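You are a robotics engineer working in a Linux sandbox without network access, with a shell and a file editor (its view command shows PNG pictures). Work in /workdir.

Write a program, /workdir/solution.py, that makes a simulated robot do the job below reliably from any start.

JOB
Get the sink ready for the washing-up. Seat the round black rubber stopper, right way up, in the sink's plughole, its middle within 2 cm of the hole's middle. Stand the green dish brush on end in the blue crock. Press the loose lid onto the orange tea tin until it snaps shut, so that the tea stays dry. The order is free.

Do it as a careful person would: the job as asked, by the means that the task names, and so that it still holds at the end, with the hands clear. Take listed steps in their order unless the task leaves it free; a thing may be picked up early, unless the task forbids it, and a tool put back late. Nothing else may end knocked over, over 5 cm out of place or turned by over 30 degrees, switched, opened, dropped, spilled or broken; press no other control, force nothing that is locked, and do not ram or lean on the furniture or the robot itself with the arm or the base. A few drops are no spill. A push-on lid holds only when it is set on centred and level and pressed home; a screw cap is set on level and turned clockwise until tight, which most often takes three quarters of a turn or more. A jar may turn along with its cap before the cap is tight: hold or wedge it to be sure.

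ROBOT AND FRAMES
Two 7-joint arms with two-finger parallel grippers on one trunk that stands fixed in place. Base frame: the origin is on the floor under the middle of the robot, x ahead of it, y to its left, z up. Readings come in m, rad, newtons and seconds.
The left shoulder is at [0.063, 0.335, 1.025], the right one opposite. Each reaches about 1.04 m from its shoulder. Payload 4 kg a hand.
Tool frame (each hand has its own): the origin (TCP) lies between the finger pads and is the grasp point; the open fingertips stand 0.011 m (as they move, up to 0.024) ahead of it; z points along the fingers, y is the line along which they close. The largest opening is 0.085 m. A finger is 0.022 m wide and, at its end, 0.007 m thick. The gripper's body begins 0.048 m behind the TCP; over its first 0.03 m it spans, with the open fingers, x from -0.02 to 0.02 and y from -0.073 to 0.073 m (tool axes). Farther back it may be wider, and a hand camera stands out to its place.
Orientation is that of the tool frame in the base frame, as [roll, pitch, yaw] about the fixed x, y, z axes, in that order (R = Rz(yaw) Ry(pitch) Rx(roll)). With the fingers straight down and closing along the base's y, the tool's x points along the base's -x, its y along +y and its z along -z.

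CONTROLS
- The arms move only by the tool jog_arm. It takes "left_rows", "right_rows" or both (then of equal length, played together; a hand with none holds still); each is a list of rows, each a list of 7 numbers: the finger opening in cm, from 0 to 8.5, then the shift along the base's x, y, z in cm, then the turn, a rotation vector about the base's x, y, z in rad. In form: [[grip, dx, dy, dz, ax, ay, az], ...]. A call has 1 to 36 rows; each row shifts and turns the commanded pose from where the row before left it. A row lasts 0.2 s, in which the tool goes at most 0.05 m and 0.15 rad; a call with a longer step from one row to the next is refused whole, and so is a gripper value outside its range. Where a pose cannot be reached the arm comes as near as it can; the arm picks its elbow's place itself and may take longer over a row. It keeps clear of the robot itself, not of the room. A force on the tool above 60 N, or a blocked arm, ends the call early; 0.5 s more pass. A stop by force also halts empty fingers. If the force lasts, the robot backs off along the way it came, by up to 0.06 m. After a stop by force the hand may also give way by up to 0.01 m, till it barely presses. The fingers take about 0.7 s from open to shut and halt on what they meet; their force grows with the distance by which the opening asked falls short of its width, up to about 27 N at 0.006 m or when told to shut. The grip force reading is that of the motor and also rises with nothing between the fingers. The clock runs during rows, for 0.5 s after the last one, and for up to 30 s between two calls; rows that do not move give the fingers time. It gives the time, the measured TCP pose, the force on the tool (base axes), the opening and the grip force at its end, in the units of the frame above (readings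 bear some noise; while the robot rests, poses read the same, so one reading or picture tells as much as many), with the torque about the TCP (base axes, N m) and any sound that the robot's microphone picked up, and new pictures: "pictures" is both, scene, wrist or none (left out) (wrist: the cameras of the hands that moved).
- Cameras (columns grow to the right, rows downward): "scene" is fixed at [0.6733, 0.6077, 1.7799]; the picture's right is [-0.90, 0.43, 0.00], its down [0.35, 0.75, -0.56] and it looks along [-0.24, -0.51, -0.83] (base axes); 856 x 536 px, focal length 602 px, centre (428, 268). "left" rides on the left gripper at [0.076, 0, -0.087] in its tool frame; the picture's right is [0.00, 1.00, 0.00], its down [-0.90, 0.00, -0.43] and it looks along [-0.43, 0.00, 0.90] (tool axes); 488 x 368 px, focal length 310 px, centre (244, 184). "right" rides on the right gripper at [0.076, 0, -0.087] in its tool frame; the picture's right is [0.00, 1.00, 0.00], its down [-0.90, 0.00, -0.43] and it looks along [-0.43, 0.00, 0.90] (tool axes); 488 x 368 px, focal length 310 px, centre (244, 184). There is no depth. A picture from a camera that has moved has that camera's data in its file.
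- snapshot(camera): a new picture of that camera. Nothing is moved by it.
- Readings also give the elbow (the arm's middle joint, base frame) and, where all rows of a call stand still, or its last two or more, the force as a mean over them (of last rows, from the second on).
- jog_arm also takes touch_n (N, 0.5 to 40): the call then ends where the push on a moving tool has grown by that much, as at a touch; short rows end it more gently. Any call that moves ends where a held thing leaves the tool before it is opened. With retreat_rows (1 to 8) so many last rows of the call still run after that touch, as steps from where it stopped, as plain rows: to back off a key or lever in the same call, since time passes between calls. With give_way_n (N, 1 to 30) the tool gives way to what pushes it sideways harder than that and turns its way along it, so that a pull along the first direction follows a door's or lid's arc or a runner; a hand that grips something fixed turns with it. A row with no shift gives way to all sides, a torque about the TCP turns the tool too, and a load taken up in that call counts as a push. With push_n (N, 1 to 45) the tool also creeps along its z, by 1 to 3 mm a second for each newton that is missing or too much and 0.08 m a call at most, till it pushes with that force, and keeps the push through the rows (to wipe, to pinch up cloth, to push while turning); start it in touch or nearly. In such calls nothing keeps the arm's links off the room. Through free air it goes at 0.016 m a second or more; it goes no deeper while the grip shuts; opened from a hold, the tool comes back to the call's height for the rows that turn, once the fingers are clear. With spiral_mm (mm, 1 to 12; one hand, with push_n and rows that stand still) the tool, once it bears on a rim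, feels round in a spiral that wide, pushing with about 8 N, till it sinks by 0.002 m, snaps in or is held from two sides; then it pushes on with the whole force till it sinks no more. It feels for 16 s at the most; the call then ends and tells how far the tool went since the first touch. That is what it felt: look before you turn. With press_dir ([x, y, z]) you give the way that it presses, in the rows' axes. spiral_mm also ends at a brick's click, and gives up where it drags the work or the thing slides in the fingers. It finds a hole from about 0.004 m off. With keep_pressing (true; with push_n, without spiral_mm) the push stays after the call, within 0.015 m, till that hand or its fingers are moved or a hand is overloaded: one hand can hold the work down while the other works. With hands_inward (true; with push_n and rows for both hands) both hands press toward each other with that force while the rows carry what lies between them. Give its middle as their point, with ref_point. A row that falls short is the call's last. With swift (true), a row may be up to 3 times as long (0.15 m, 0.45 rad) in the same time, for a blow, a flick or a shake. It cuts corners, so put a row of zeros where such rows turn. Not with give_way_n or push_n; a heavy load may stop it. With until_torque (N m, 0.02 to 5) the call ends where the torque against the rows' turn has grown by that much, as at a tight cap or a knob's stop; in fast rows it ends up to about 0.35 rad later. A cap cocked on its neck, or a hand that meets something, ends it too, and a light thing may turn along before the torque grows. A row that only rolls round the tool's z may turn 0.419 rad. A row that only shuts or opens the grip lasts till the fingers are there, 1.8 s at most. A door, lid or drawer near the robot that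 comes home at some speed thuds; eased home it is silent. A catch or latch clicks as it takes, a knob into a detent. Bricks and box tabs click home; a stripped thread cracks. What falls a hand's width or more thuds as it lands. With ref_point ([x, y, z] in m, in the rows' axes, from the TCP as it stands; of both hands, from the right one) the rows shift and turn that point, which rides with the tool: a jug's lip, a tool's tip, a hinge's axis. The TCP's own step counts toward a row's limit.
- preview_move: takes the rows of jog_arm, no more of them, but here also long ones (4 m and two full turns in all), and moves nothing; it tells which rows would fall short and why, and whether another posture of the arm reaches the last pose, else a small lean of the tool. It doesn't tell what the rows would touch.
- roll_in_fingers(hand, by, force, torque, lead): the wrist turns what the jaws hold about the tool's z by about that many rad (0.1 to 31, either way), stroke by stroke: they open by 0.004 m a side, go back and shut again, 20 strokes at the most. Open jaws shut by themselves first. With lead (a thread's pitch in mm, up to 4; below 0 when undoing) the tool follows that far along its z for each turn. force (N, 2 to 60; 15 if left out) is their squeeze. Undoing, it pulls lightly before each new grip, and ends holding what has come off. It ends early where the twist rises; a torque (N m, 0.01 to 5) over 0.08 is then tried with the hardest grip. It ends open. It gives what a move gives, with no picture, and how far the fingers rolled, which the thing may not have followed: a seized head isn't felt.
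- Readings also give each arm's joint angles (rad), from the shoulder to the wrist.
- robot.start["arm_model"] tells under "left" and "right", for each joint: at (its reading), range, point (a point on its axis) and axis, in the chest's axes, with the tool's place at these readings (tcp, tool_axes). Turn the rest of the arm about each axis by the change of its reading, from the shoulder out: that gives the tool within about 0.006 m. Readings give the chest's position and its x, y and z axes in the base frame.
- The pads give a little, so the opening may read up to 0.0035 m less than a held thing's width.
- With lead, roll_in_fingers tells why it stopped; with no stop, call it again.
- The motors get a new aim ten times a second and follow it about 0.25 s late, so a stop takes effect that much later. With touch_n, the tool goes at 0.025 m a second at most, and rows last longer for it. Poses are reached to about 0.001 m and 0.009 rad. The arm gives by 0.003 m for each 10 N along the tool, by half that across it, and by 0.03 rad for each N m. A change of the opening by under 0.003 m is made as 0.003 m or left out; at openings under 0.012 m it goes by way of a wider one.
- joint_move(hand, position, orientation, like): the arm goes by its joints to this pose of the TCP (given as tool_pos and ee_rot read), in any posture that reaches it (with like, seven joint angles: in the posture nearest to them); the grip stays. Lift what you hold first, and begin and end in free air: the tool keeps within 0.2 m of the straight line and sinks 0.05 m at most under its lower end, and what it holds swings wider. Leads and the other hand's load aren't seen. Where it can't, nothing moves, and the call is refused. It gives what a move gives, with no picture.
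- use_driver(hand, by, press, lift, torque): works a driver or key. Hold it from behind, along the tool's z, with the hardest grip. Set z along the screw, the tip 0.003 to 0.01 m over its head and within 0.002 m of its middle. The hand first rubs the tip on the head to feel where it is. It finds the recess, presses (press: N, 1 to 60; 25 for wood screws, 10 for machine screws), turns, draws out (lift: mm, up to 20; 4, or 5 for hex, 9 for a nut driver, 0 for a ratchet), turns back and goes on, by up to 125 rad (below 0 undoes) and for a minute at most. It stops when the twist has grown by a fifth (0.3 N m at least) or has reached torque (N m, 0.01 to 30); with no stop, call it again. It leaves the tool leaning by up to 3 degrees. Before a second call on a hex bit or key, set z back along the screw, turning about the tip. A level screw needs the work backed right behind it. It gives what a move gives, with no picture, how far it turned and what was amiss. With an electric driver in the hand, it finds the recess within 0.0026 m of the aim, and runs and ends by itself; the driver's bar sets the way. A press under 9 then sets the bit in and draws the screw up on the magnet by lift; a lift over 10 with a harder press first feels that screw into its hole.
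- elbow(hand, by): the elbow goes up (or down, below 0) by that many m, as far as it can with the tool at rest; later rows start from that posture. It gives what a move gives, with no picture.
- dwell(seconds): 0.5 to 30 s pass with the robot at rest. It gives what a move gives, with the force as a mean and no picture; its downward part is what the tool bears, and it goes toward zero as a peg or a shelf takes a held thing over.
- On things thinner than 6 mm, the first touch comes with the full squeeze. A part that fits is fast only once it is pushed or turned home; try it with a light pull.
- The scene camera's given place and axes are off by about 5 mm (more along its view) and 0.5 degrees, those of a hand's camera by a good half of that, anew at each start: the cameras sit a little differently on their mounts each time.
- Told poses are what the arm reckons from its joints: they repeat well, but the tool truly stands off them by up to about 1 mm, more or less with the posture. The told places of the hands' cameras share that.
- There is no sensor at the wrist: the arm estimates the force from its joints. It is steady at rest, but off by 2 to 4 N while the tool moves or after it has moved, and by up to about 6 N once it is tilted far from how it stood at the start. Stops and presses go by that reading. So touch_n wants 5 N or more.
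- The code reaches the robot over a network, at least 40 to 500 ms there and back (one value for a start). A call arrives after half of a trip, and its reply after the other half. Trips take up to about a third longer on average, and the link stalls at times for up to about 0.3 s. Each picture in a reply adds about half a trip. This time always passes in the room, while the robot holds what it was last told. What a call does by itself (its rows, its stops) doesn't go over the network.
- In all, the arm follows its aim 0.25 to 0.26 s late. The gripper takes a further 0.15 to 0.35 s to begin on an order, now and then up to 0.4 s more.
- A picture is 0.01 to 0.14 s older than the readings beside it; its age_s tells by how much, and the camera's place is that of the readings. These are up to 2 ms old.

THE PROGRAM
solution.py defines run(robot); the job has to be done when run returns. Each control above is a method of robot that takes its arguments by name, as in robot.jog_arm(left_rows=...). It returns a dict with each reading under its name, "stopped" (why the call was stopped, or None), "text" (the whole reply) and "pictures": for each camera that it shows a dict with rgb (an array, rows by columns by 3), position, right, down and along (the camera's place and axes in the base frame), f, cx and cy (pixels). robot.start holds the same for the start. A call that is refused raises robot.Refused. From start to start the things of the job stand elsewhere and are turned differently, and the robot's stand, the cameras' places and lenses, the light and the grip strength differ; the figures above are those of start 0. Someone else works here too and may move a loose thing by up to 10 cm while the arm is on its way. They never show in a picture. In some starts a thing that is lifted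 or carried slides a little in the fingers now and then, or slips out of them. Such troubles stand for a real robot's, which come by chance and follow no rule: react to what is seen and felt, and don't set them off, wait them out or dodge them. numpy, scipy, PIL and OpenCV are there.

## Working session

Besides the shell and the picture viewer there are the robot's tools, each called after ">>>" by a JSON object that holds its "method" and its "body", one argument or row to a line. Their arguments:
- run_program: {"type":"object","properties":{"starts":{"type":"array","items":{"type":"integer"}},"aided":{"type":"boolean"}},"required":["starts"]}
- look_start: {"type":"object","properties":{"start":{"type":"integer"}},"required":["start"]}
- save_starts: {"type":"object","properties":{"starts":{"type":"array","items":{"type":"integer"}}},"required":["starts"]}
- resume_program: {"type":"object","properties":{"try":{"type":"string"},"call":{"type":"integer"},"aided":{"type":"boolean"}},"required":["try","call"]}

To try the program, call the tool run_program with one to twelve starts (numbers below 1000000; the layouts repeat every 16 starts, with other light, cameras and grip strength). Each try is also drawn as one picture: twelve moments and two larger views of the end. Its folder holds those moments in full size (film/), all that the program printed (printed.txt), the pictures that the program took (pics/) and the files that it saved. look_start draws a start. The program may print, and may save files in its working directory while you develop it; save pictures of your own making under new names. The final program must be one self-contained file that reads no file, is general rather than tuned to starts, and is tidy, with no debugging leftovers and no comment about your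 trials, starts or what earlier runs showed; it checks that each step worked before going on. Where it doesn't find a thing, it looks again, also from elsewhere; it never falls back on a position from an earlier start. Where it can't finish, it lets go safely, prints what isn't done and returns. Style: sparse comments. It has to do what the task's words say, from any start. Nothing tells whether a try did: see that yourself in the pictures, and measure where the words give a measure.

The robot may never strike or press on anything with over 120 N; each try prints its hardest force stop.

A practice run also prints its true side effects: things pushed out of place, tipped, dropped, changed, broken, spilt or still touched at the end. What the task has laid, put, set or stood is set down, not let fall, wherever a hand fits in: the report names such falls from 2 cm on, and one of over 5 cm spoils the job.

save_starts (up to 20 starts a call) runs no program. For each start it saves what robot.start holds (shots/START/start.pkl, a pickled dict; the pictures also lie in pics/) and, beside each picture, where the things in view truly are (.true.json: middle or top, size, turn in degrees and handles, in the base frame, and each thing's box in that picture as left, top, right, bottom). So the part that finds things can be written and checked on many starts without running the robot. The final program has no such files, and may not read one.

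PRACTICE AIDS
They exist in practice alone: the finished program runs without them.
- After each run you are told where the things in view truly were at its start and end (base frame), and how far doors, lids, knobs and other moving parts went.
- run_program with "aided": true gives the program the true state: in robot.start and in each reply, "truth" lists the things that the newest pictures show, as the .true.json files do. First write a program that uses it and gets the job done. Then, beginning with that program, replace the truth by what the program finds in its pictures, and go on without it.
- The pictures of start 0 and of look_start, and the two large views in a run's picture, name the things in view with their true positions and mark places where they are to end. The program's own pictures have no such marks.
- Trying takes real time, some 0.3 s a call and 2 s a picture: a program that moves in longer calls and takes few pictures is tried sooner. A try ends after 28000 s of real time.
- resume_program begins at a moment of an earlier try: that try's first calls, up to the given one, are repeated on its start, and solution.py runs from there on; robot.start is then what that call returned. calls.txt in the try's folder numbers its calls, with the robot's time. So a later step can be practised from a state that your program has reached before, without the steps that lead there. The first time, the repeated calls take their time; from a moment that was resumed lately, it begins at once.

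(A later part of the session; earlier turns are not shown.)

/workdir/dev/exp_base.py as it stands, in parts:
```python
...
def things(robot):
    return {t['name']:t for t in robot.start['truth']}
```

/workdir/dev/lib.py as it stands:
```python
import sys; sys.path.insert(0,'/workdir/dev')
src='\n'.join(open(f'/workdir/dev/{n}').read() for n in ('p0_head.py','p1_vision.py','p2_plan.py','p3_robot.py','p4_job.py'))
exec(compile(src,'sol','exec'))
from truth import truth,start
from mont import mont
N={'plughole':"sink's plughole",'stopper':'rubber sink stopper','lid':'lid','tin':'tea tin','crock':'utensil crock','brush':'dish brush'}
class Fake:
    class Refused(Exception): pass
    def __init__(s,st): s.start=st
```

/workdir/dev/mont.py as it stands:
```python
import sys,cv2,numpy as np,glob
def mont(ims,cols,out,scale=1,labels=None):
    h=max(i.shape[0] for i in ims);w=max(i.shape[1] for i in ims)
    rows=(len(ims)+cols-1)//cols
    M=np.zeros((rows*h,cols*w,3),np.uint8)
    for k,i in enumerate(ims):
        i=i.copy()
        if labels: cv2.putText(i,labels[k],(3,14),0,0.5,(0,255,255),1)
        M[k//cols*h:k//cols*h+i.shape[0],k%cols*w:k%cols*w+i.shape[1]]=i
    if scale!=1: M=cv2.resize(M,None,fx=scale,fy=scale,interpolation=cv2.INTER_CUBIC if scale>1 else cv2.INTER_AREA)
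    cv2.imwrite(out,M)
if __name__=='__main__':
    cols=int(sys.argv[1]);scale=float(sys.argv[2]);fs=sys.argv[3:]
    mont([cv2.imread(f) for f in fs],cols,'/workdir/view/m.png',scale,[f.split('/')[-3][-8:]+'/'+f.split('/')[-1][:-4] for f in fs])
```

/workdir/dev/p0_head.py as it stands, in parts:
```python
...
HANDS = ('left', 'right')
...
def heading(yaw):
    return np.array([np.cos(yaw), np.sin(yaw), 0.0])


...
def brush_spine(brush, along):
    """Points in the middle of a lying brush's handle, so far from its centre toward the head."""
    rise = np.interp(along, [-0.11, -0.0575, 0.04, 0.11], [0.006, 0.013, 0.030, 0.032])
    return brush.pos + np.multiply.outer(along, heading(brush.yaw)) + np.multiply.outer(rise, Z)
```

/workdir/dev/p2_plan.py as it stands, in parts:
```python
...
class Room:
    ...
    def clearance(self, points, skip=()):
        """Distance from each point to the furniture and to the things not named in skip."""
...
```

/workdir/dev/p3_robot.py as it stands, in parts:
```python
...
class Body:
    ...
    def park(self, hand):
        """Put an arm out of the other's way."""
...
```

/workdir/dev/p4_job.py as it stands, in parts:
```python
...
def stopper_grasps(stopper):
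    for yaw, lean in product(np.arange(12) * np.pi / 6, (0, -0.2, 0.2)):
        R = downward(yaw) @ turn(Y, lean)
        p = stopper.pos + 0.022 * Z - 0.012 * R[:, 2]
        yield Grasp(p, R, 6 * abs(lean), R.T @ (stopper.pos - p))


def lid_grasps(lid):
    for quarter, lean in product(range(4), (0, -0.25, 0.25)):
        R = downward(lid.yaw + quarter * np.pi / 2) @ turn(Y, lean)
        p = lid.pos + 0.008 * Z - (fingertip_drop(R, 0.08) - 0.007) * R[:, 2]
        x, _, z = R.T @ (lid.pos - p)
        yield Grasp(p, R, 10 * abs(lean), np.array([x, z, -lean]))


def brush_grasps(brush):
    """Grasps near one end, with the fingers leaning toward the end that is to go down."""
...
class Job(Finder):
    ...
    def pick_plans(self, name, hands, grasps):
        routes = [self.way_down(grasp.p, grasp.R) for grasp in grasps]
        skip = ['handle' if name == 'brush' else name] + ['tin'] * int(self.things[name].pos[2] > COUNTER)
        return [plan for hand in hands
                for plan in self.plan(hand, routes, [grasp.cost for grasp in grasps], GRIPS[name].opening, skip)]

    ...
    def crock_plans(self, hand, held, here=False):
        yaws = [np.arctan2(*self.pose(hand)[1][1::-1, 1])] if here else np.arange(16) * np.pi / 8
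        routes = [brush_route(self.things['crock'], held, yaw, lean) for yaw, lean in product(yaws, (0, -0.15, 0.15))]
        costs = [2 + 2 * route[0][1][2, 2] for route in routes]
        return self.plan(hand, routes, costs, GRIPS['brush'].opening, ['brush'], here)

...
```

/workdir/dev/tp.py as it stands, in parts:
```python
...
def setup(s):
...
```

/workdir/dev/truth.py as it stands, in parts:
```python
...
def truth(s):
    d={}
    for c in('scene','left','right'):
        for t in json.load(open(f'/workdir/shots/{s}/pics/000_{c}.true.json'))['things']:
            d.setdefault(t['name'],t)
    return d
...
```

```bash
cd /workdir; sed -n '/\[8[0-9]\]/,$p' runs/012_start56/log.txt | cut -c1-200 | head -60; ls runs/012_start56/pics | grep png
```

```text
[81] begin ('a resting place', 'left', (0.56), [0.3, 0.5, 1.25], [0.0, 0.0, -1.0], '') 0.0s
[81] plan ('left', 78, 85, (0.35)) 0.1s
[81] plan ('right', 78, 0, None) 0.0s
[81] plan ('left', 48, 35, (1.59)) 0.1s
[81] plan ('left', 48, 40, (1.56)) 0.2s
[81] plan ('left', 48, 60, (1.11)) 0.2s
[81] plan ('left', 48, 65, (1.13)) 0.2s
[81] plan ('left', 48, 25, (3.03)) 0.1s
[81] plan ('left', 48, 40, (2.09)) 0.1s
[81] plan ('left', 48, 31, (1.87)) 0.2s
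[81] plan ('left', 48, 48, (2.09)) 0.2s
[81] plan ('left', 48, 29, (2.51)) 0.1s
[81] plan ('left', 48, 34, (1.9)) 0.2s
[83] begin ('the brush', 'left', (1.69), [0.717, 0.284, 1.077], [0.41, -0.32, -0.85], '') 0.0s
[84] brush_in_place True 0.0s
[87] brush_in_place True 0.0s
[90] set_grip ('left', 0, 0.0248, [0.7348, 0.2695, 0.8613]) 0.0s
[91]    T dish brush [0.796, 0.223, 0.877] -39.0 0
[91] picked brush [[147.1, 0.0, 100.9], [874.5, 0.0, 485.0]]
[92]    T dish brush [0.796, 0.223, 0.907] -39.0 0
[93]    T dish brush [0.685, 0.241, 0.844] -71.0 170
[93]    stop jog_arm stopped in row 5 (left hand): the held thing left the tool; the comman None [0.7198, 0.2812, 1.0461] [-0.3, -1.5, -0.9]
[93] SLID brush [-168.0, 53.0, 123.0] tilt 170 z 0.844 after 2.8
[93] stand_brush TROUBLE it slipped out of the fingers
[97] begin ('a place to look from', 'left', (0.37), [0.541, 0.158, 1.207], [0.28, 0.0, -0.96], '') 0.0s
[98]   match brush 0.832 0.45 [0.676, 0.262] ([-11.2, 20.4], (-180.0))
[99] begin ('a place to look from', 'left', (0.18), [0.627, 0.262, 1.077], [0.28, 0.0, -0.96], '') 0.0s
[100]   match brush 0.832 0.45 [0.681, 0.258] ([-6.5, 16.1], (178.1))
[101] begin ('a place to look from', 'left', (0.2), [0.632, 0.258, 1.077], [0.28, 0.0, -0.96], '') 0.0s
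[102]   match brush 0.832 0.45 [0.68, 0.261] ([-7.2, 19.4], (178.2))
[103] begin ('a place to look from', 'left', (0.31), [0.391, 0.408, 1.207], [0.28, 0.0, -0.96], '') 0.0s
[106] begin ('a place to look from', 'left', (0.31), [0.645, 0.227, 1.077], [0.2, 0.2, -0.96], '') 0.0s
[107]   match brush 0.832 0.45 [0.68, 0.262] ([-7.0, 19.9], (178.1))
[108] begin ('a place to look from', 'left', (0.17), [0.631, 0.262, 1.077], [0.28, 0.0, -0.96], '') 0.0s
[109]   match brush 0.832 0.45 [0.68, 0.261] ([-6.9, 18.7], (-1.9))
[111] begin ('a resting place', 'left', (0.53), [0.3, 0.5, 1.25], [0.0, 0.0, -1.0], '') 0.0s
[113] begin ('a place to look from', 'right', (1.03), [0.674, -0.099, 1.19], [0.33, 0.33, -0.89], '') 0.0s
[114]   match brush 0.832 0.45 [0.673, 0.262] ([-13.7, 20.3], (-180.0))
[116] begin ('a place to look from', 'left', (0.18), [0.631, 0.261, 1.077], [0.28, 0.0, -0.96], '') 0.0s
[117]   match brush 0.832 0.47 [0.68, 0.261] ([-7.1, 18.8], (178.1))
[118] begin ('a place to look from', 'left', (0.03), [0.631, 0.261, 1.077], [0.28, 0.0, -0.96], '') 0.0s
[119]   match brush 0.832 0.46 [0.681, 0.258] ([-6.1, 15.8], (-2.0))
[120] begin ('a place to look from', 'left', (0.68), [0.659, 0.305, 1.193], [0.41, 0.14, -0.9], '') 0.0s
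[121]   match brush 0.832 0.47 [0.68, 0.263] ([-7.3, 21.3], (177.8))
[122] begin ('a place to look from', 'left', (0.15), [0.631, 0.263, 1.077], [0.28, 0.0, -0.96], '') 0.0s
[123]   match brush 0.832 0.46 [0.68, 0.26] ([-6.9, 18.1], (-2.0))
[124] begin ('a place to look from', 'left', (0.14), [0.647, 0.292, 1.077], [0.2, -0.2, -0.96], '') 0.0s
[125]   match brush 0.832 0.47 [0.68, 0.261] ([-7.2, 18.9], (178.0))
[127] begin ('a place to look from', 'right', (2.44), [0.274, -0.061, 1.178], [0.37, 0.28, -0.88], '') 0.0s
[128]   match brush 0.832 0.45 [0.686, 0.173] ([-1.0, -69.1], (-168.0))
[129] begin ('a place to look from', 'left', (0.11), [0.645, 0.295, 1.077], [0.2, -0.2, -0.96], '') 0.0s
[130]   match brush 0.832 0.46 [0.68, 0.261] ([-7.1, 19.2], (178.1))
[131] begin ('a place to look from', 'left', (0.07), [0.646, 0.296, 1.077], [0.2, -0.2, -0.96], '') 0.0s
[132]   match brush 0.832 0.47 [0.681, 0.258] ([-6.0, 16.0], (-2.1))
[133] begin ('a place to look from', 'left', (0.37), [0.541, 0.558, 1.207], [0.28, 0.0, -0.96], '') 0.0s
[134]   match brush 0.832 0.45 [0.673, 0.287] ([-13.7, 44.6], (178.2))
[136] begin ('a place to look from', 'left', (0.2), [0.632, 0.258, 1.077], [0.28, 0.0, -0.96], '') 0.0s
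[137]   match brush 0.832 0.47 [0.681, 0.258] ([-6.1, 16.0], (-2.0))
[138] begin ('a place to look from', 'left', (0.1), [0.632, 0.258, 1.077], [0.28, 0.0, -0.96], '') 0.0s
[139]   match brush 0.832 0.45 [0.68, 0.261] ([-7.2, 19.3], (178.1))
000_left.png
000_right.png
000_scene.png
004_right.png
016_right.png
025_right.png
032_right.png
052_right.png
060_left.png
064_left.png
067_left.png
076_left.png
088_left.png
101_left.png
107_left.png
111_left.png
123_left.png
125_left.png
127_left.png
130_left.png
133_left.png
135_left.png
141_right.png
145_left.png
147_left.png
149_left.png
151_left.png
153_left.png
157_right.png
159_left.png
161_left.png
163_left.png
166_left.png
168_left.png
172_right.png
174_left.png
176_left.png
179_right.png
181_left.png
184_left.png
186_right.png
188_left.png
190_left.png
193_left.png
196_left.png
198_left.png
200_left.png
203_left.png
205_left.png
211_right.png
214_left.png
216_left.png
218_left.png
220_left.png
223_left.png
226_right.png
233_left.png
236_left.png
238_left.png
240_left.png
243_left.png
245_left.png
249_left.png
252_left.png
254_left.png
258_right.png
264_left.png
266_left.png
268_left.png
270_left.png
272_left.png
276_right.png
279_left.png
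281_left.png
283_left.png
286_left.png
288_left.png
291_right.png
293_left.png
295_left.png
299_right.png
301_left.png
303_left.png
306_right.png
308_left.png
310_left.png
312_left.png
314_left.png
316_left.png
320_left.png
323_left.png
325_left.png
331_right.png
334_left.png
337_left.png
339_left.png
341_left.png
343_left.png
345_right.png
347_left.png
349_left.png
351_left.png
354_left.png
357_left.png
360_right.png
362_left.png
364_left.png
368_right.png
370_left.png
372_left.png
376_right.png
378_left.png
380_left.png
382_left.png
384_left.png
386_left.png
389_left.png
392_left.png
394_left.png
401_right.png
406_left.png
408_left.png
410_left.png
412_left.png
415_left.png
419_right.png
421_left.png
423_left.png
426_left.png
428_left.png
430_left.png
433_right.png
436_left.png
438_left.png
443_right.png
445_left.png
447_left.png
449_right.png
451_left.png
453_left.png
455_left.png
457_left.png
459_left.png
462_left.png
466_left.png
468_left.png
474_right.png
479_left.png
481_left.png
483_left.png
485_left.png
488_left.png
491_right.png
493_left.png
495_left.png
497_left.png
499_left.png
501_left.png
504_right.png
506_left.png
509_left.png
511_right.png
513_left.png
516_left.png
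518_right.png
520_left.png
522_left.png
```

```bash
cd /workdir; sed -n '/\[8[0-9]\]/,$p' runs/012_start49/log.txt | cut -c1-200 | head -70
```

```text
[80] begin ('a resting place', 'left', (0.55), [0.3, 0.5, 1.25], [0.0, 0.0, -1.0], '') 0.0s
[80] plan ('left', 78, 107, (1.92)) 0.1s
[80] plan ('right', 78, 21, (2.55)) 0.1s
[80] plan ('left', 48, 0, None) 0.0s
[80] plan ('left', 48, 66, (3.29)) 0.2s
[80] plan ('left', 48, 92, (1.54)) 0.2s
[80] plan ('left', 48, 0, None) 0.0s
[80] plan ('left', 48, 76, (2.58)) 0.2s
[80] plan ('left', 48, 52, (3.53)) 0.2s
[80] plan ('left', 48, 85, (2.19)) 0.2s
[80] plan ('left', 48, 97, (1.43)) 0.2s
[80] plan ('left', 48, 74, (2.62)) 0.2s
[80] plan ('left', 48, 107, (1.12)) 0.2s
[80] plan ('left', 48, 100, (1.82)) 0.2s
[80] plan ('right', 48, 69, (1.61)) 0.2s
[82] begin ('the brush', 'left', (3.55), [0.606, 0.154, 1.077], [0.51, 0.12, -0.85], '') 0.0s
[83] brush_in_place True 0.0s
[86] brush_in_place True 0.0s
[89] set_grip ('left', 0, 0.0248, [0.6283, 0.1594, 0.8611]) 0.0s
[90]    T dish brush [0.698, 0.182, 0.851] 16.0 5
[90]    stop jog_arm stopped in row 3 (left hand): the held thing left the tool; the comman None [0.6286, 0.1593, 0.8862] [-1.7, 0.6, 1.0]
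[90] stand_brush TROUBLE it slipped out of the fingers
[94] begin ('a place to look from', 'left', (0.42), [0.537, 0.216, 1.207], [0.28, 0.0, -0.96], '') 0.0s
[95]   match brush 0.832 0.45 [0.678, 0.173] ([-19.8, -9.5], (0.9))
[96] begin ('a place to look from', 'left', (0.28), [0.63, 0.173, 1.077], [0.28, 0.0, -0.96], '') 0.0s
[97]   match brush 0.832 1.0 [0.692, 0.177] ([-5.8, -4.9], (0.2))
[99] begin ('a resting place', 'left', (0.58), [0.3, 0.5, 1.25], [0.0, 0.0, -1.0], '') 0.0s
[99] plan ('left', 78, 47, (1.92)) 0.1s
[99] plan ('right', 78, 0, None) 0.0s
[99] plan ('left', 48, 0, None) 0.0s
[99] plan ('left', 48, 67, (3.33)) 0.2s
[99] plan ('left', 48, 61, (3.41)) 0.2s
[99] plan ('left', 48, 0, None) 0.0s
[99] plan ('left', 48, 86, (2.66)) 0.2s
[99] plan ('left', 48, 96, (2.62)) 0.2s
[99] plan ('left', 48, 83, (2.78)) 0.2s
[99] plan ('left', 48, 77, (2.48)) 0.2s
[101] begin ('the brush', 'left', (5.3), [0.623, 0.157, 1.077], [0.19, 0.06, -0.98], '') 0.0s
[102] brush_in_place True 0.0s
[104]    T dish brush [0.745, 0.148, 0.851] 15.0 0
[105] brush_in_place False 0.0s
[105]   match brush 0.832 0.45 [0.686, 0.133] ([-59.2, -14.7], (179.9))
[105] stand_brush TROUBLE the brush is not where it was
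[109] begin ('a place to look from', 'left', (0.43), [0.644, 0.177, 1.137], [0.28, 0.0, -0.96], '') 0.0s
[110]   match brush 0.832 0.45 [0.739, 0.143] ([-5.6, -5.3], (-0.5))
[111] begin ('a place to look from', 'left', (0.08), [0.691, 0.143, 1.077], [0.28, 0.0, -0.96], '') 0.0s
[112]   match brush 0.832 1.0 [0.739, 0.143] ([-5.6, -5.0], (-0.4))
[114] begin ('a resting place', 'left', (0.58), [0.3, 0.5, 1.25], [0.0, 0.0, -1.0], '') 0.0s
[114] plan ('left', 78, 0, None) 0.0s
[114] plan ('right', 78, 0, None) 0.0s
[114] begin TROUBLE no free way to the brush
[114] stand_brush TROUBLE no free way to the brush
[116] begin ('a place to look from', 'left', (0.32), [0.691, 0.143, 1.077], [0.28, 0.0, -0.96], '') 0.0s
[117]   match brush 0.832 1.0 [0.74, 0.143] ([-5.3, -4.8], (-0.4))
[119] begin ('a resting place', 'left', (0.59), [0.3, 0.5, 1.25], [0.0, 0.0, -1.0], '') 0.0s
[119] plan ('left', 78, 0, None) 0.0s
[119] plan ('right', 78, 0, None) 0.0s
[119] begin TROUBLE no free way to the brush
[119] stand_brush TROUBLE no free way to the brush
[121] begin ('a place to look from', 'left', (0.54), [0.691, 0.143, 1.077], [0.28, 0.0, -0.96], '') 0.0s
[122]   match brush 0.832 1.0 [0.739, 0.143] ([-5.5, -4.9], (-0.4))
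[124] begin ('a resting place', 'left', (0.57), [0.3, 0.5, 1.25], [0.0, 0.0, -1.0], '') 0.0s
[124] plan ('left', 78, 0, None) 0.0s
[124] plan ('right', 78, 0, None) 0.0s
[124] begin TROUBLE no free way to the brush
[124] stand_brush TROUBLE no free way to the brush
[126] begin ('a place to look from', 'left', (0.57), [0.691, 0.143, 1.077], [0.28, 0.0, -0.96], '') 0.0s
[127]   match brush 0.832 1.0 [0.74, 0.143] ([-4.9, -5.1], (-0.4))
[129] begin ('a resting place', 'left', (0.58), [0.3, 0.5, 1.25], [0.0, 0.0, -1.0], '') 0.0s
[129] plan ('left', 78, 0, None) 0.0s
```

```bash
cd /workdir; P=/workdir/runs/012_start56/pics; Q=/workdir/runs/012_start49/pics; ls $Q | grep png | sed -n 14,24p | tr '\n' ' '; python3 dev/mont.py 3 1 $P/107_left.png $P/111_left.png $P/123_left.png $P/125_left.png $P/141_right.png $Q/$(ls $Q | grep png | sed -n 21p) && echo ok
```

```text
079_left.png 088_left.png 101_left.png 107_left.png 110_left.png 121_left.png 123_left.png 129_left.png 133_left.png 138_left.png 140_left.png ok
```

View /workdir/view/m.png

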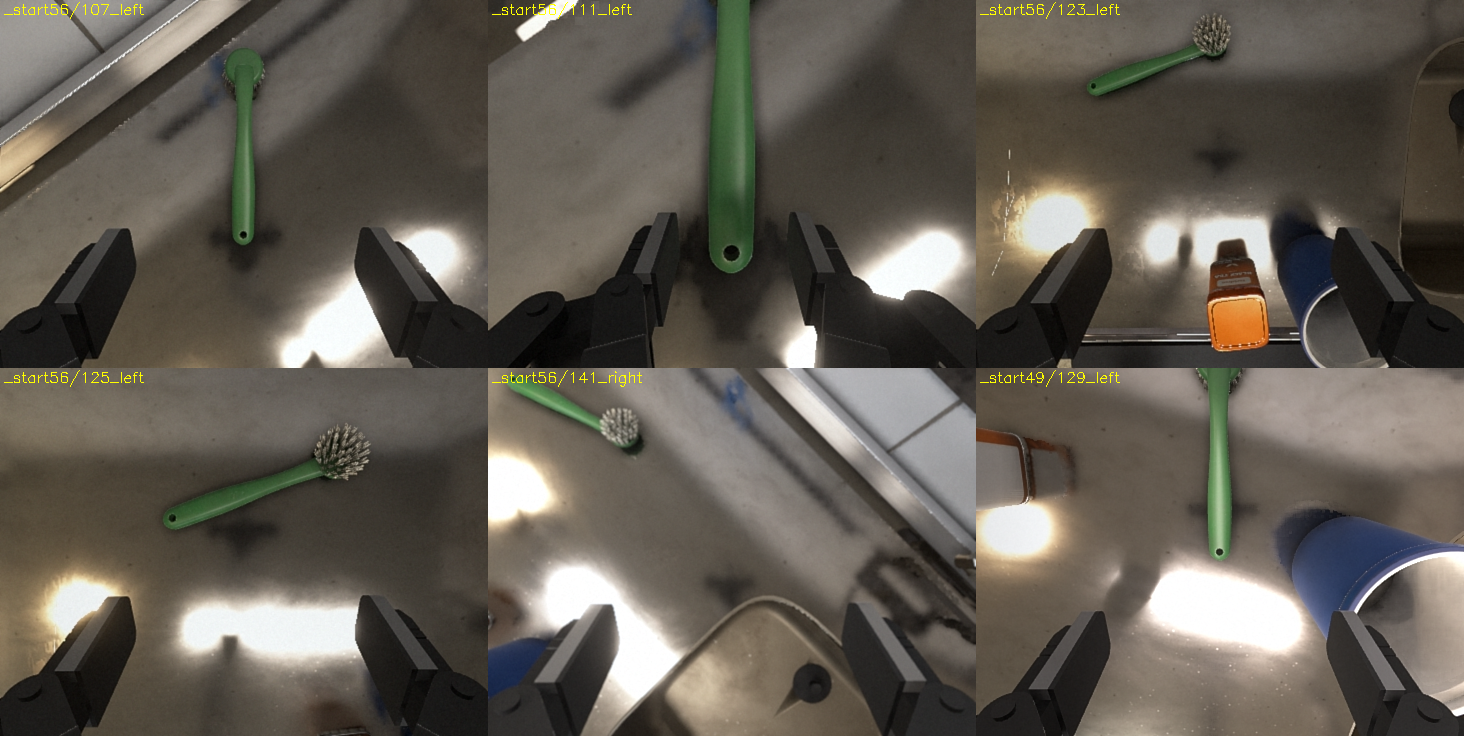

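```bash
cd /workdir; grep -H SLID runs/0*/log.txt | sed 's#runs/##; s#/log.txt##' | cut -c1-130; ls runs/0*/log.txt | wc -l; tail -20 runs/011_start43/printed.txt; ls runs/011_start43; cat dev/truth.py; ls shots
```

```text
012_start53:[46] SLID lid [1.0, -1.0, 8.0] tilt 1 z 1.035 after 5.7
012_start53:[88] SLID brush [-4.0, -1.0, -5.0] tilt 77 z 0.952 after 28.5
012_start55:[53] SLID lid [0.0, -2.0, 6.0] tilt 0 z 1.038 after 13.8
012_start56:[57] SLID lid [0.0, 1.0, 5.0] tilt 0 z 1.04 after 5.4
012_start56:[93] SLID brush [-168.0, 53.0, 123.0] tilt 170 z 0.844 after 2.8
012_start57:[89] SLID brush [-30.0, -1.0, 48.0] tilt 0 z 0.851 after 1.6
31
Trying again: it slipped out of the fingers
Trying again: a finger came down on the lid
Trying again: a finger came down on the lid
Trying again: a finger came down on the lid
Trying again: a finger came down on the lid
Trying again: a finger came down on the lid
Trying again: a finger came down on the lid
Not done: snapping the lid onto the tea tin
calls.txt
film
film.png
log.txt
pics
printed.txt
solution.py
views.pkl
import json,pickle,glob,os
def truth(s):
    d={}
    for c in('scene','left','right'):
        for t in json.load(open(f'/workdir/shots/{s}/pics/000_{c}.true.json'))['things']:
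            d.setdefault(t['name'],t)
    return d
def start(s): return pickle.load(open(f'/workdir/shots/{s}/start.pkl','rb'))
if __name__=='__main__':
    for s in range(16):
        print('---',s, start(s)['pictures']['scene']['position'], start(s)['left_tool_pos'], start(s)['right_tool_pos'],start(s)['chest position'])
        for n,t in truth(s).items():
            print('  ',n,{k:v for k,v in t.items() if k not in('name','box')})
0
1
10
11
12
13
14
15
2
3
4
5
6
7
8
9
```

```bash
cd /workdir/dev; cat > lay.py <<'E'
from lib import *
for s in range(16):
    T=truth(s); h=np.array(T["sink's plughole"]['top'])
    o=f'{s:2d} hole {h[:2].round(3)}'
    for n in ('stopper','lid','tin','crock','brush'):
        t=T.get(N[n])
        o+=f" {n} {np.round(t.get('centre',t.get('top')),2)[:2]}"+(f" {t['yaw']:.0f}" if n=='brush' else '') if t else f' {n} -'
    print(o)
E
python3 lay.py
```

```text
 0 hole [ 0.689 -0.337] stopper [ 0.47 -0.22] lid [0.53 0.37] tin [0.59 0.21] crock [0.38 0.12] brush [0.7  0.24] 76
 1 hole [ 0.639 -0.337] stopper [ 0.42 -0.22] lid [0.48 0.37] tin [0.62 0.41] crock [0.62 0.01] brush [0.7  0.18] 13
 2 hole [ 0.639 -0.287] stopper [ 0.42 -0.17] lid [0.48 0.42] tin [0.62 0.35] crock [0.36 0.29] brush [0.86 0.2 ] -130
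 3 hole [ 0.639 -0.337] stopper [ 0.42 -0.22] lid - tin [0.35 0.3 ] crock [0.49 0.22] brush [0.67 0.14] -94
 4 hole [ 0.639 -0.387] stopper [ 0.42 -0.27] lid [0.48 0.32] tin [0.59 0.22] crock [ 0.51 -0.  ] brush [0.8  0.13] -136
 5 hole [ 0.639 -0.387] stopper [ 0.42 -0.27] lid [0.48 0.32] tin [0.42 0.15] crock [ 0.35 -0.  ] brush [0.81 0.12] -151
 6 hole [ 0.639 -0.337] stopper [ 0.42 -0.22] lid [0.48 0.37] tin [0.62 0.31] crock [0.33 0.2 ] brush [0.71 0.13] -42
 7 hole [ 0.639 -0.387] stopper [ 0.42 -0.27] lid [0.48 0.32] tin [0.64 0.08] crock [ 0.42 -0.03] brush [0.74 0.23] 129
 8 hole [ 0.639 -0.387] stopper [ 0.42 -0.27] lid [0.48 0.32] tin [0.35 0.13] crock [0.37 0.  ] brush [0.8  0.22] -39
 9 hole [ 0.639 -0.337] stopper [ 0.42 -0.22] lid [0.48 0.37] tin [0.33 0.31] crock [0.5  0.14] brush [0.69 0.32] 166
10 hole [ 0.639 -0.387] stopper [ 0.65 -0.28] lid [0.48 0.32] tin [0.37 0.22] crock [ 0.36 -0.07] brush [0.76 0.11] -102
11 hole [ 0.689 -0.337] stopper [ 0.47 -0.22] lid - tin [0.67 0.42] crock [0.39 0.15] brush [0.82 0.26] 169
12 hole [ 0.639 -0.337] stopper [ 0.42 -0.22] lid [0.48 0.37] tin [0.36 0.41] crock [0.38 0.2 ] brush [0.6  0.19] 178
13 hole [ 0.689 -0.387] stopper [ 0.47 -0.27] lid [0.53 0.32] tin [0.65 0.39] crock [0.42 0.14] brush [0.78 0.  ] -100
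14 hole [ 0.639 -0.337] stopper [ 0.42 -0.22] lid [0.48 0.37] tin [0.32 0.31] crock [0.36 0.15] brush [ 0.77 -0.04] 12
15 hole [ 0.589 -0.287] stopper [ 0.37 -0.17] lid [0.43 0.42] tin [0.47 0.52] crock [0.4  0.21] brush [0.56 0.05] 88
```

```bash
cd /workdir/dev; cat > tr.py <<'E'
from tp import *
rng=np.random.default_rng(int(sys.argv[2]) if len(sys.argv)>2 else 0)
what=sys.argv[1]
bad=0;n=0
for s in range(16):
    j=setup(s)
    for h in HANDS: j.park(h)
    if what=='brush': del j.things['lid']
    t0=j.things[what]
    for k in range(5):
        while True:
            t=t0._replace(pos=t0.pos+heading(rng.uniform(0,7))*rng.uniform(.04,.1),yaw=t0.yaw+rng.normal()*.3)
            if what=='brush': pts=brush_spine(t,np.linspace(-.11,.11,12))+.04*Z; need=.02
            else: pts=t.pos[None]+.06*Z; need=.055 if what=='lid' else .046
            if j.room.clearance(pts,[what]).min()>need and (what=='stopper' or t.pos[0]>j.things['plughole'].pos[0]-.33): break
        j.things[what]=t; n+=1
        if what=='brush':
            g=list(brush_grasps(t)); P=sorted(j.pick_plans('brush',HANDS,g),key=lambda p:p.cost)
            ok=None;tried=set()
            for p in P:
                if (p.hand,p.index) in tried: continue
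                tried.add((p.hand,p.index))
                if j.crock_plans(p.hand,g[p.index].held): ok=p;break
        elif what=='lid':
            g=list(lid_grasps(t)); P=j.pick_plans('lid',['left'],g); ok=P[0] if P else None
        else:
            g=list(stopper_grasps(t)); P=j.pick_plans('stopper',['right'],g); ok=P[0] if P else None
        if not ok:
            bad+=1; print(s,'pos',t.pos.round(3),round(np.degrees(t.yaw)),'plans',len(P),'clear',j.room.clearance(pts,[what]).round(2),flush=True)
print(bad,n)
E
(python3 tr.py brush > /tmp/b.txt &  python3 tr.py lid > /tmp/l.txt; python3 tr.py stopper > /tmp/s.txt; wait); tail -n 20 /tmp/b.txt /tmp/l.txt /tmp/s.txt
```

```text
==> /tmp/b.txt <==
1 pos [0.677 0.122 0.832] 0 plans 0 clear [0.05 0.05 0.05 0.05 0.05 0.06 0.06 0.07 0.07 0.07 0.07 0.07]
8 pos [0.841 0.144 0.832] -72 plans 0 clear [0.05 0.05 0.05 0.05 0.06 0.06 0.06 0.07 0.07 0.06 0.06 0.05]
8 pos [0.839 0.29  0.832] -57 plans 0 clear [0.05 0.05 0.05 0.05 0.06 0.06 0.06 0.07 0.06 0.05 0.04 0.03]
3 80

==> /tmp/l.txt <==
0 80

==> /tmp/s.txt <==
0 80
```

```bash
cd /workdir; grep -H -E "TROUBLE.*(slipped|not where)" runs/0*/log.txt | grep -E "seat_stopper|close_tin|stand_brush" | sed 's#runs/##; s#/log.txt##' | cut -c1-130; sed -n '/\[4[0-9]\]/,/\[60\]/p' runs/011_start43/log.txt | cut -c1-220; sed -n 38,56p runs/011_start43/calls.txt | cut -c1-150
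```

```text
009_start35:[41] close_tin TROUBLE the lid is not where it was
009_start35:[284] close_tin TROUBLE the lid is not where it was
009_start37:[50] close_tin TROUBLE the lid is not where it was
010_start34:[96] stand_brush TROUBLE the brush is not where it was
010_start40:[82] stand_brush TROUBLE the brush is not where it was
011_start34:[22] seat_stopper TROUBLE the stopper is not where it was
011_start40:[21] seat_stopper TROUBLE the stopper is not where it was
011_start42:[40] close_tin TROUBLE the lid is not where it was
011_start43:[50] close_tin TROUBLE it slipped out of the fingers
011_start45:[23] seat_stopper TROUBLE the stopper is not where it was
011_start46:[88] stand_brush TROUBLE the brush is not where it was
011_start46:[106] stand_brush TROUBLE it slipped out of the fingers
011_start47:[17] seat_stopper TROUBLE the stopper is not where it was
012_start49:[90] stand_brush TROUBLE it slipped out of the fingers
012_start49:[105] stand_brush TROUBLE the brush is not where it was
012_start50:[15] seat_stopper TROUBLE the stopper is not where it was
012_start51:[89] stand_brush TROUBLE the brush is not where it was
012_start56:[11] seat_stopper TROUBLE the stopper is not where it was
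012_start56:[93] stand_brush TROUBLE it slipped out of the fingers
012_start56:[198] stand_brush TROUBLE the brush is not where it was
012_start57:[89] stand_brush TROUBLE it slipped out of the fingers
[42] set_grip ('left', 0, 0.0816, [0.5295, 0.3713, 0.8461]) 0.0s
[43]    T lid [0.53, 0.369, 0.866] -90.0 0
[43] picked lid [0.0, 14.2, 0.0]
[44]    T lid [0.531, 0.369, 0.896] -90.0 0
[45]    T lid [0.528, 0.369, 1.065] -90.0 1
[45] plan ('left', 8, 29, (0.49)) 0.0s
[46]    T lid [0.579, 0.397, 1.052] -49.0 1
[47]    T lid [0.625, 0.426, 1.036] -10.0 1
[47] begin ('the tin', 'left', (0.49), [0.623, 0.425, 1.049], [0.0, 0.0, -1.0], '') 0.0s
[48] held_lid ([0.0, 14.2, 0.0], [0.5, 22.0, 0.0], [1.5, -0.6, 12.7]) 0.0s
[48]   match tin 0.832 0.88 [0.673, 0.417] ([-0.5, -0.2], (0.2))
[49]    T lid [0.678, 0.404, 0.951] -6.0 21
[49]    stop jog_arm stopped in row 5 (left hand): the held thing left the tool; the comman None [0.6779, 0.4068, 0.9899] [-0.1, 1.5, -1.4]
[50]    stop jog_arm stopped in row 5 (left hand): the force on the tool changed by as much None [0.6784, 0.4069, 0.9858] [1.5, 0.1, -1.5]
[50] close_tin TROUBLE it slipped out of the fingers
[51]    T lid [0.679, 0.403, 0.951] -6.0 21
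[51]    stop jog_arm stopped in row 2 (left hand): the held thing left the tool; the comman None [0.6822, 0.4013, 1.021] [1.6, 1.4, -1.8]
[54] begin ('a place to look from', 'left', (0.34), [0.593, 0.21, 1.207], [0.28, 0.0, -0.96], '') 0.0s
[55]   match lid 0.832 0.54 [0.687, 0.461] ([8.0, 58.5], (-3.8))
[55]   match lid 0.9319999999999999 0.79 [0.678, 0.412] ([-1.4, 8.8], (-5.6))
[56] begin ('a place to look from', 'left', (0.09), [0.629, 0.412, 1.174], [0.28, 0.0, -0.96], '') 0.0s
[57]   match lid 0.832 0.65 [0.675, 0.392] ([-3.9, -10.7], (-1.7))
[57]   match lid 0.9319999999999999 0.87 [0.678, 0.404] ([-1.4, 1.4], (-3.0))
[57] plan ('left', 12, 48, (1.05)) 0.0s
[58] begin ('the lid', 'left', (1.05), [0.678, 0.404, 1.077], [0.0, 0.0, -1.0], '') 0.0s
[59]   match lid 0.9319999999999999 0.87 [0.673, 0.405] ([-5.5, 1.8], (-0.1))
[61]   match lid 0.9319999999999999 0.8 [0.671, 0.405] ([-7.8, 2.0], (4.0))
[63]   match lid 0.9319999999999999 0.84 [0.671, 0.405] ([-8.3, 2.1], (4.3))
[66]    stop jog_arm stopped in row 2 (left hand): the force on the tool changed by as much None [0.6709, 0.4055, 0.9554] [0.3, 0.4, -1.0]
[66] close_tin TROUBLE a finger came down on the lid
[69] begin ('a place to look from', 'left', (0.12), [0.622, 0.405, 1.174], [0.28, 0.0, -0.96], '') 0.0s
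[70]   match lid 0.832 0.65 [0.678, 0.395] ([-0.9, -9.2], (-1.2))
[70]   match lid 0.9319999999999999 0.88 [0.678, 0.405] ([-1.0, 0.8], (-1.9))
[70] plan ('left', 12, 49, (1.07)) 0.0s
[71] begin ('the lid', 'left', (1.07), [0.678, 0.405, 1.077], [0.0, 0.0, -1.0], '') 0.0s
[72]   match lid 0.9319999999999999 0.88 [0.674, 0.406] ([-5.3, 1.5], (-0.6))
[74]   match lid 0.9319999999999999 0.8 [0.672, 0.407] ([-6.8, 2.6], (9.2))
[76]   match lid 0.9319999999999999 0.83 [0.671, 0.405] ([-7.9, 1.4], (6.0))
[78]    stop jog_arm stopped in row 2 (left hand): the force on the tool changed by as much None [0.6714, 0.4057, 0.9553] [1.5, 1.1, -2.1]
[78] close_tin TROUBLE a finger came down on the lid
[81] begin ('a place to look from', 'left', (0.11), [0.623, 0.405, 1.174], [0.28, 0.0, -0.96], '') 0.0s
[82]   match lid 0.832 0.64 [0.678, 0.396] ([-0.6, -9.3], (-1.4))
[82]   match lid 0.9319999999999999 0.88 [0.678, 0.405] ([-1.0, 0.2], (-1.9))
[82] plan ('left', 12, 50, (1.07)) 0.0s
[83] begin ('the lid', 'left', (1.07), [0.678, 0.405, 1.077], [0.0, 0.0, -1.0], '') 0.0s
[84]   match lid 0.9319999999999999 0.88 [0.674, 0.407] ([-4.5, 1.7], (-1.2))
[86]   match lid 0.9319999999999999 0.8 [0.673, 0.407] ([-6.1, 1.7], (3.9))
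[88]    stop jog_arm stopped in row 2 (left hand): the force on the tool changed by as much None [0.6732, 0.4066, 0.9555] [1.6, 1.0, 0.5]
[88] close_tin TROUBLE a finger came down on the lid
[91] begin ('a place to look from', 'left', (0.32), [0.639, 0.372, 1.174], [0.2, 0.2, -0.96], '') 0.0s
[92]   match lid 0.832 0.62 [0.678, 0.395] ([-2.0, -10.6], (-1.1))
[92]   match lid 0.9319999999999999 0.9 [0.678, 0.405] ([-1.9, -0.7], (-0.9))
[92] plan ('left', 12, 51, (1.13)) 0.0s
[93] begin ('the lid', 'left', (1.13), [0.678, 0.405, 1.077], [0.0, 0.0, -1.0], '') 0.0s
[94]   match lid 0.9319999999999999 0.87 [0.674, 0.407] ([-6.2, 1.3], (-0.8))
[96]   match lid 0.9319999999999999 0.81 [0.672, 0.407] ([-8.1, 0.8], (4.4))
[98]   match lid 0.9319999999999999 0.86 [0.672, 0.406] ([-8.1, 0.3], (4.8))
[100]    stop jog_arm stopped in row 2 (left hand): the force on the tool changed by as much None [0.6722, 0.4068, 0.9554] [1.3, 1.3, 0.0]
[100] close_tin TROUBLE a finger came down on the lid
[103] begin ('a place to look from', 'left', (0.41), [0.623, 0.406, 1.174], [0.28, 0.0, -0.96], '') 0.0s
[104]   match lid 0.832 0.63 [0.679, 0.396] ([-1.3, -8.8], (-0.8))
[104]   match lid 0.9319999999999999 0.89 [0.678, 0.406] ([-1.7, 0.7], (-1.6))
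[104] plan ('left', 12, 49, (1.08)) 0.0s
[105] begin ('the lid', 'left', (1.08), [0.678, 0.406, 1.077], [0.0, 0.0, -1.0], '') 0.0s
[106]   match lid 0.9319999999999999 0.88 [0.675, 0.407] ([-5.4, 1.9], (-0.1))
[108]   match lid 0.9319999999999999 0.8 [0.677, 0.405] ([-3.4, -0.1], (5.0))
[110]    stop jog_arm stopped in row 2 (left hand): the force on the tool changed by as much None [0.6767, 0.4049, 0.9552] [0.7, 1.7, -1.2]
[110] close_tin TROUBLE a finger came down on the lid
[113] begin ('a place to look from', 'left', (0.45), [0.628, 0.405, 1.174], [0.28, 0.0, -0.96], '') 0.0s
[114]   match lid 0.832 0.62 [0.677, 0.397] ([-2.7, -8.5], (-1.2))
[114]   match lid 0.9319999999999999 0.89 [0.679, 0.406] ([-1.2, 0.7], (-1.3))
[114] plan ('left', 12, 50, (1.11)) 0.1s
[115] begin ('the lid', 'left', (1.11), [0.679, 0.406, 1.077], [0.0, 0.0, -1.0], '') 0.0s
[116]   match lid 0.9319999999999999 0.88 [0.675, 0.407] ([-5.3, 1.9], (-1.3))
[118]   match lid 0.9319999999999999 0.81 [0.673, 0.407] ([-7.2, 1.9], (4.1))
[120]   match lid 0.9319999999999999 0.84 [0.672, 0.407] ([-7.9, 1.8], (5.0))
[122]    stop jog_arm stopped in row 2 (left hand): the force on the tool changed by as much None [0.672, 0.4067, 0.9552] [-0.3, -0.1, -0.8]
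[122] close_tin TROUBLE a finger came down on the lid
[125] begin ('a place to look from', 'left', (0.9), [0.765, 0.263, 1.073], [0.34, 0.06, -0.94], '') 0.0s
[126]   match brush 0.832 1.0 [0.828, 0.262] ([3.7, -1.9], (0.2))
[128] begin ('a resting place', 'left', (0.58), [0.3, 0.5, 1.25], [0.0, 0.0, -1.0], '') 0.0s
[128] plan ('left', 78, 191, (1.28)) 0.2s
[128] plan ('right', 78, 0, None) 0.0s
[128] plan ('left', 48, 0, None) 0.0s
[128] plan ('left', 48, 33, (2.65)) 0.1s
[128] plan ('left', 48, 53, (1.98)) 0.2s
[128] plan ('left', 48, 96, (1.19)) 0.2s
[128] plan ('left', 48, 0, None) 0.0s
[128] plan ('left', 48, 38, (2.79)) 0.1s
[128] plan ('left', 48, 58, (2.09)) 0.2s
[128] plan ('left', 48, 96, (1.32)) 0.2s
[128] plan ('left', 48, 12, (3.58)) 0.1s
[128] plan ('left', 48, 11, (3.38)) 0.1s
[128] plan ('left', 48, 33, (2.37)) 0.2s
[128] plan ('left', 48, 47, (1.87)) 0.2s
[130] begin ('the brush', 'left', (2.78), [0.751, 0.277, 1.077], [0.51, -0.1, -0.85], '') 0.0s
[131] brush_in_place True 0.0s
[134] brush_in_place True 0.0s
[139] set_grip ('left', 0, 0.0208, [0.7742, 0.272, 0.8606]) 0.0s
[140]    T dish brush [0.823, 0.263, 0.877] 169.0 3
[140] picked brush [[126.2, -0.0, 104.6], [765.6, -0.0, 643.3]]
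[141]    T dish brush [0.824, 0.263, 0.907] 169.0 3
[142]    T dish brush [0.8, 0.266, 1.067] 169.0 3
[142] plan ('left', 48, 102, (1.27)) 0.2s
[143]    T dish brush [0.61, 0.214, 1.093] -155.0 42
[144]    T dish brush [0.388, 0.123, 1.155] -90.0 73
[144] begin ('the crock', 'left', (1.27), [0.387, 0.121, 1.202], [0.0, -0.66, -0.75], '') 0.0s
[148] begin ('a place to look from', 'right', (3.58), [0.223, 0.003, 1.203], [0.62, 0.49, -0.61], '') 3.6s
[149] held_brush ([124.9, 0.0, 97.1], [0.76, -0.0, 0.65]) 0.0s
[149]   match crock 0.832 0.9 [0.392, 0.151] ([6.0, 3.9], '')
[149] plan ('left', 3, 2, (2.08)) 0.0s
[150]    T dish brush [0.393, 0.142, 1.151] -90.0 81
[151]    T dish brush [0.391, 0.141, 0.952] -90.0 81
[151]    stop jog_arm stopped in row 8 (left hand): the force on the tool changed by as much None [0.3907, 0.143, 0.9992] [1.4, 1.0, -0.2]
[152]   match crock 0.832 0.86 [0.392, 0.15] ([6.5, 3.2], '')
[153]    T dish brush [0.39, 0.119, 0.94] -87.0 53
[157] stand_brush (True, 319.5) 6.9s
[160] begin ('a resting place', 'left', (0.54), [0.3, 0.5, 1.25], [0.0, 0.0, -1.0], [0.2, -0.0, 0.2, 0.0, 0.0, -0.0, -0.0]) 0.0s
[162] begin ('a resting place', 'right', (0.66), [0.3, -0.5, 1.25], [0.0, 0.0, -1.0], '') 0.0s
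38 107.1 s jog_arm
39 107.2 s snapshot
40 108.2 s jog_arm
41 110.7 s jog_arm
42 112.8 s jog_arm
43 114.0 s jog_arm
44 115.0 s jog_arm
45 116.7 s jog_arm
46 119.3 s joint_move
47 121.9 s joint_move
48 122.0 s snapshot
49 124.0 s jog_arm
50 125.6 s jog_arm
51 126.6 s jog_arm
52 127.6 s jog_arm
53 129.8 s jog_arm
54 132.4 s joint_move
55 132.6 s snapshot
56 136.9 s joint_move
```

```bash
cd /workdir; for d in runs/01*; do echo "${d##*/} $(grep 'picked brush' $d/log.txt | tail -1 | cut -d' ' -f4-) $(grep 'T dish brush' $d/log.txt | tail -2 | tr -s ' ' | cut -d' ' -f5- | tr '\n' ' ') crock $(grep 'match crock' $d/log.txt | tail -1 | grep -o '\[0\.[0-9]*, -\?0\.[0-9]*\]' | head -1)"; done; grep -c "left the tool" runs/01*/log.txt | grep -v ':0'
```

```text
010_start32 [[126.8, 7.2, 110.9], [769.1, 43.8, 637.6]] [0.391, 0.13, 0.952] 21.0 75 [0.403, 0.125, 0.94] 1.0 53  crock [0.379, 0.107]
010_start34 [[-126.2, 0.0, 104.6], [-765.6, 0.0, 643.3]] [0.373, 0.246, 1.148] -68.0 73 [0.285, 0.516, 1.196] -46.0 31  crock [0.356, 0.288]
010_start35 [[-147.1, 0.0, 100.9], [-874.5, -0.0, 485.0]] [0.481, 0.214, 0.945] 42.0 105 [0.468, 0.203, 0.941] 42.0 115  crock [0.491, 0.226]
010_start39 [[126.2, 0.0, 104.6], [765.6, -0.0, 643.3]] [0.435, -0.033, 0.952] -2.0 79 [0.452, -0.036, 0.94] -9.0 53  crock [0.428, -0.04]
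010_start40 [[147.1, 0.0, 100.9], [874.5, 0.0, 485.0]] [0.789, 0.319, 0.888] -31.0 2 [0.809, 0.308, 0.852] -31.0 2  crock [0.37, 0.004]
010_start41 [[-126.2, -0.0, 104.6], [-765.6, -0.0, 643.3]] [0.503, 0.145, 0.952] -46.0 77 [0.522, 0.126, 0.94] -44.0 53  crock [0.498, 0.132]
011_start34 [[126.8, -7.2, 110.9], [769.1, -43.8, 637.6]] [0.367, 0.259, 0.951] -63.0 74 [0.375, 0.263, 0.94] -47.0 53  crock [0.356, 0.282]
011_start40 [[147.1, 0.0, 100.9], [874.5, 0.0, 485.0]] [0.369, 0.011, 0.944] -119.0 107 [0.379, 0.028, 0.938] -120.0 119  crock [0.369, 0.005]
011_start42 [[-102.6, 0.0, 125.7], [-622.6, 0.0, 782.6]] [0.369, -0.074, 0.952] -24.0 81 [0.4, -0.087, 0.946] -23.0 61  crock [0.369, -0.075]
011_start43 [[126.2, -0.0, 104.6], [765.6, -0.0, 643.3]] [0.391, 0.141, 0.952] -90.0 81 [0.39, 0.119, 0.94] -87.0 53  crock [0.392, 0.15]
011_start44 [[155.1, 7.2, 59.5], [941.1, 43.8, 335.2]] [0.375, 0.198, 0.952] 108.0 81 [0.378, 0.222, 0.941] 82.0 56  crock [0.374, 0.195]
011_start45 [[-126.8, 7.2, 110.9], [-769.1, 43.8, 637.6]] [0.441, 0.141, 0.952] -3.0 76 [0.453, 0.142, 0.94] 16.0 53  crock [0.424, 0.146]
011_start46 [[126.2, 0.0, 104.6], [765.6, -0.0, 643.3]] [0.36, 0.155, 0.944] -94.0 105 [0.359, 0.173, 0.939] -91.0 114  crock [0.358, 0.148]
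011_start47 [[-175.1, -0.0, 73.8], [-955.6, 0.0, 294.6]] [0.404, 0.192, 0.944] 115.0 107 [0.409, 0.182, 0.941] 116.0 114  crock [0.39, 0.211]
012_start48 [[-126.8, -7.2, 110.9], [-769.1, -43.8, 637.6]] [0.385, 0.131, 0.952] 18.0 77 [0.404, 0.131, 0.94] -15.0 53  crock [0.377, 0.115]
012_start49  [0.698, 0.182, 0.851] 16.0 5 [0.745, 0.148, 0.851] 15.0 0  crock [0.621, 0.013]
012_start50 [[126.8, -7.2, 110.9], [769.1, -43.8, 637.6]] [0.368, 0.263, 0.951] -61.0 75 [0.373, 0.262, 0.94] -43.0 53  crock [0.364, 0.289]
012_start51 [[-126.2, 0.0, 104.6], [-765.6, 0.0, 643.3]] [0.495, 0.224, 0.952] 17.0 81 [0.516, 0.237, 0.94] 24.0 53  crock [0.494, 0.221]
012_start52 [[126.2, 0.0, 104.6], [765.6, 0.0, 643.3]] [0.516, -0.003, 0.952] -24.0 81 [0.538, -0.013, 0.94] -19.0 53  crock [0.514, -0.003]
012_start53 [[126.2, -0.0, 104.6], [765.6, -0.0, 643.3]] [0.347, -0.003, 0.952] -113.0 77 [0.339, -0.027, 0.94] -123.0 53  crock [0.35, 0.002]
012_start54 [[166.1, 0.0, 42.5], [987.8, 0.0, 155.7]] [0.347, 0.226, 0.941] -118.0 112 [0.346, 0.229, 0.941] -115.0 113  crock [0.333, 0.196]
012_start55 [[-126.2, -0.0, 104.6], [-765.6, -0.0, 643.3]] [0.429, -0.033, 0.952] -3.0 80 [0.453, -0.034, 0.94] -9.0 53  crock [0.426, -0.035]
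012_start56 [[147.1, 0.0, 100.9], [874.5, 0.0, 485.0]] [0.796, 0.223, 0.907] -39.0 0 [0.685, 0.241, 0.844] -71.0 170  crock [0.37, 0.005]
012_start57 [[-126.2, 0.0, 104.6], [-765.6, 0.0, 643.3]] [0.506, 0.14, 0.952] -1.0 82 [0.53, 0.139, 0.94] -9.0 53  crock [0.503, 0.137]
runs/011_start43/log.txt:2
runs/011_start46/log.txt:1
runs/012_start49/log.txt:1
runs/012_start56/log.txt:1
runs/012_start57/log.txt:1
```

```bash
cd /workdir; ls runs/012_start52/film | tr '\n' ' '; python3 - <<'E'
import glob,cv2,sys
sys.path.insert(0,'dev')
from mont import mont
ims=[]
for r in ('012_start52','012_start54'):
    ims.append(cv2.imread(sorted(glob.glob(f'runs/{r}/pics/*.png'))[-1]))
    ims.append(cv2.imread(sorted(glob.glob(f'runs/{r}/pics/*.png'))[-2]))
mont(ims,4,'view/m.png',0.8)
E
python3 -c "
import sys; sys.path.insert(0,'/workdir/dev')
from truth import truth
T=truth(4); print(T['dish brush'],T['utensil crock'])"
```

```text
00_0s.png 01_15s.png 02_36s.png 03_57s.png 04_80s.png 05_91s.png 06_114s.png 07_128s.png 08_154s.png 09_173s.png 10_212s.png 11_230s.png {'name': 'dish brush', 'centre': [0.805, 0.132, 0.851], 'size': [0.22, 0.05, 0.039], 'yaw': -136.0, 'tilt': 0, 'foot_top_z': [0.832, 0.871], 'handles': [[0.846, 0.173, 0.845]], 'box': [178, 143, 330, 180]} {'name': 'utensil crock', 'centre': [0.513, -0.001, 0.912], 'size': [0.125, 0.122, 0.16], 'yaw': 73.0, 'tilt': 0, 'foot_top_z': [0.832, 0.992], 'box': [425, 139, 524, 252]}
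```

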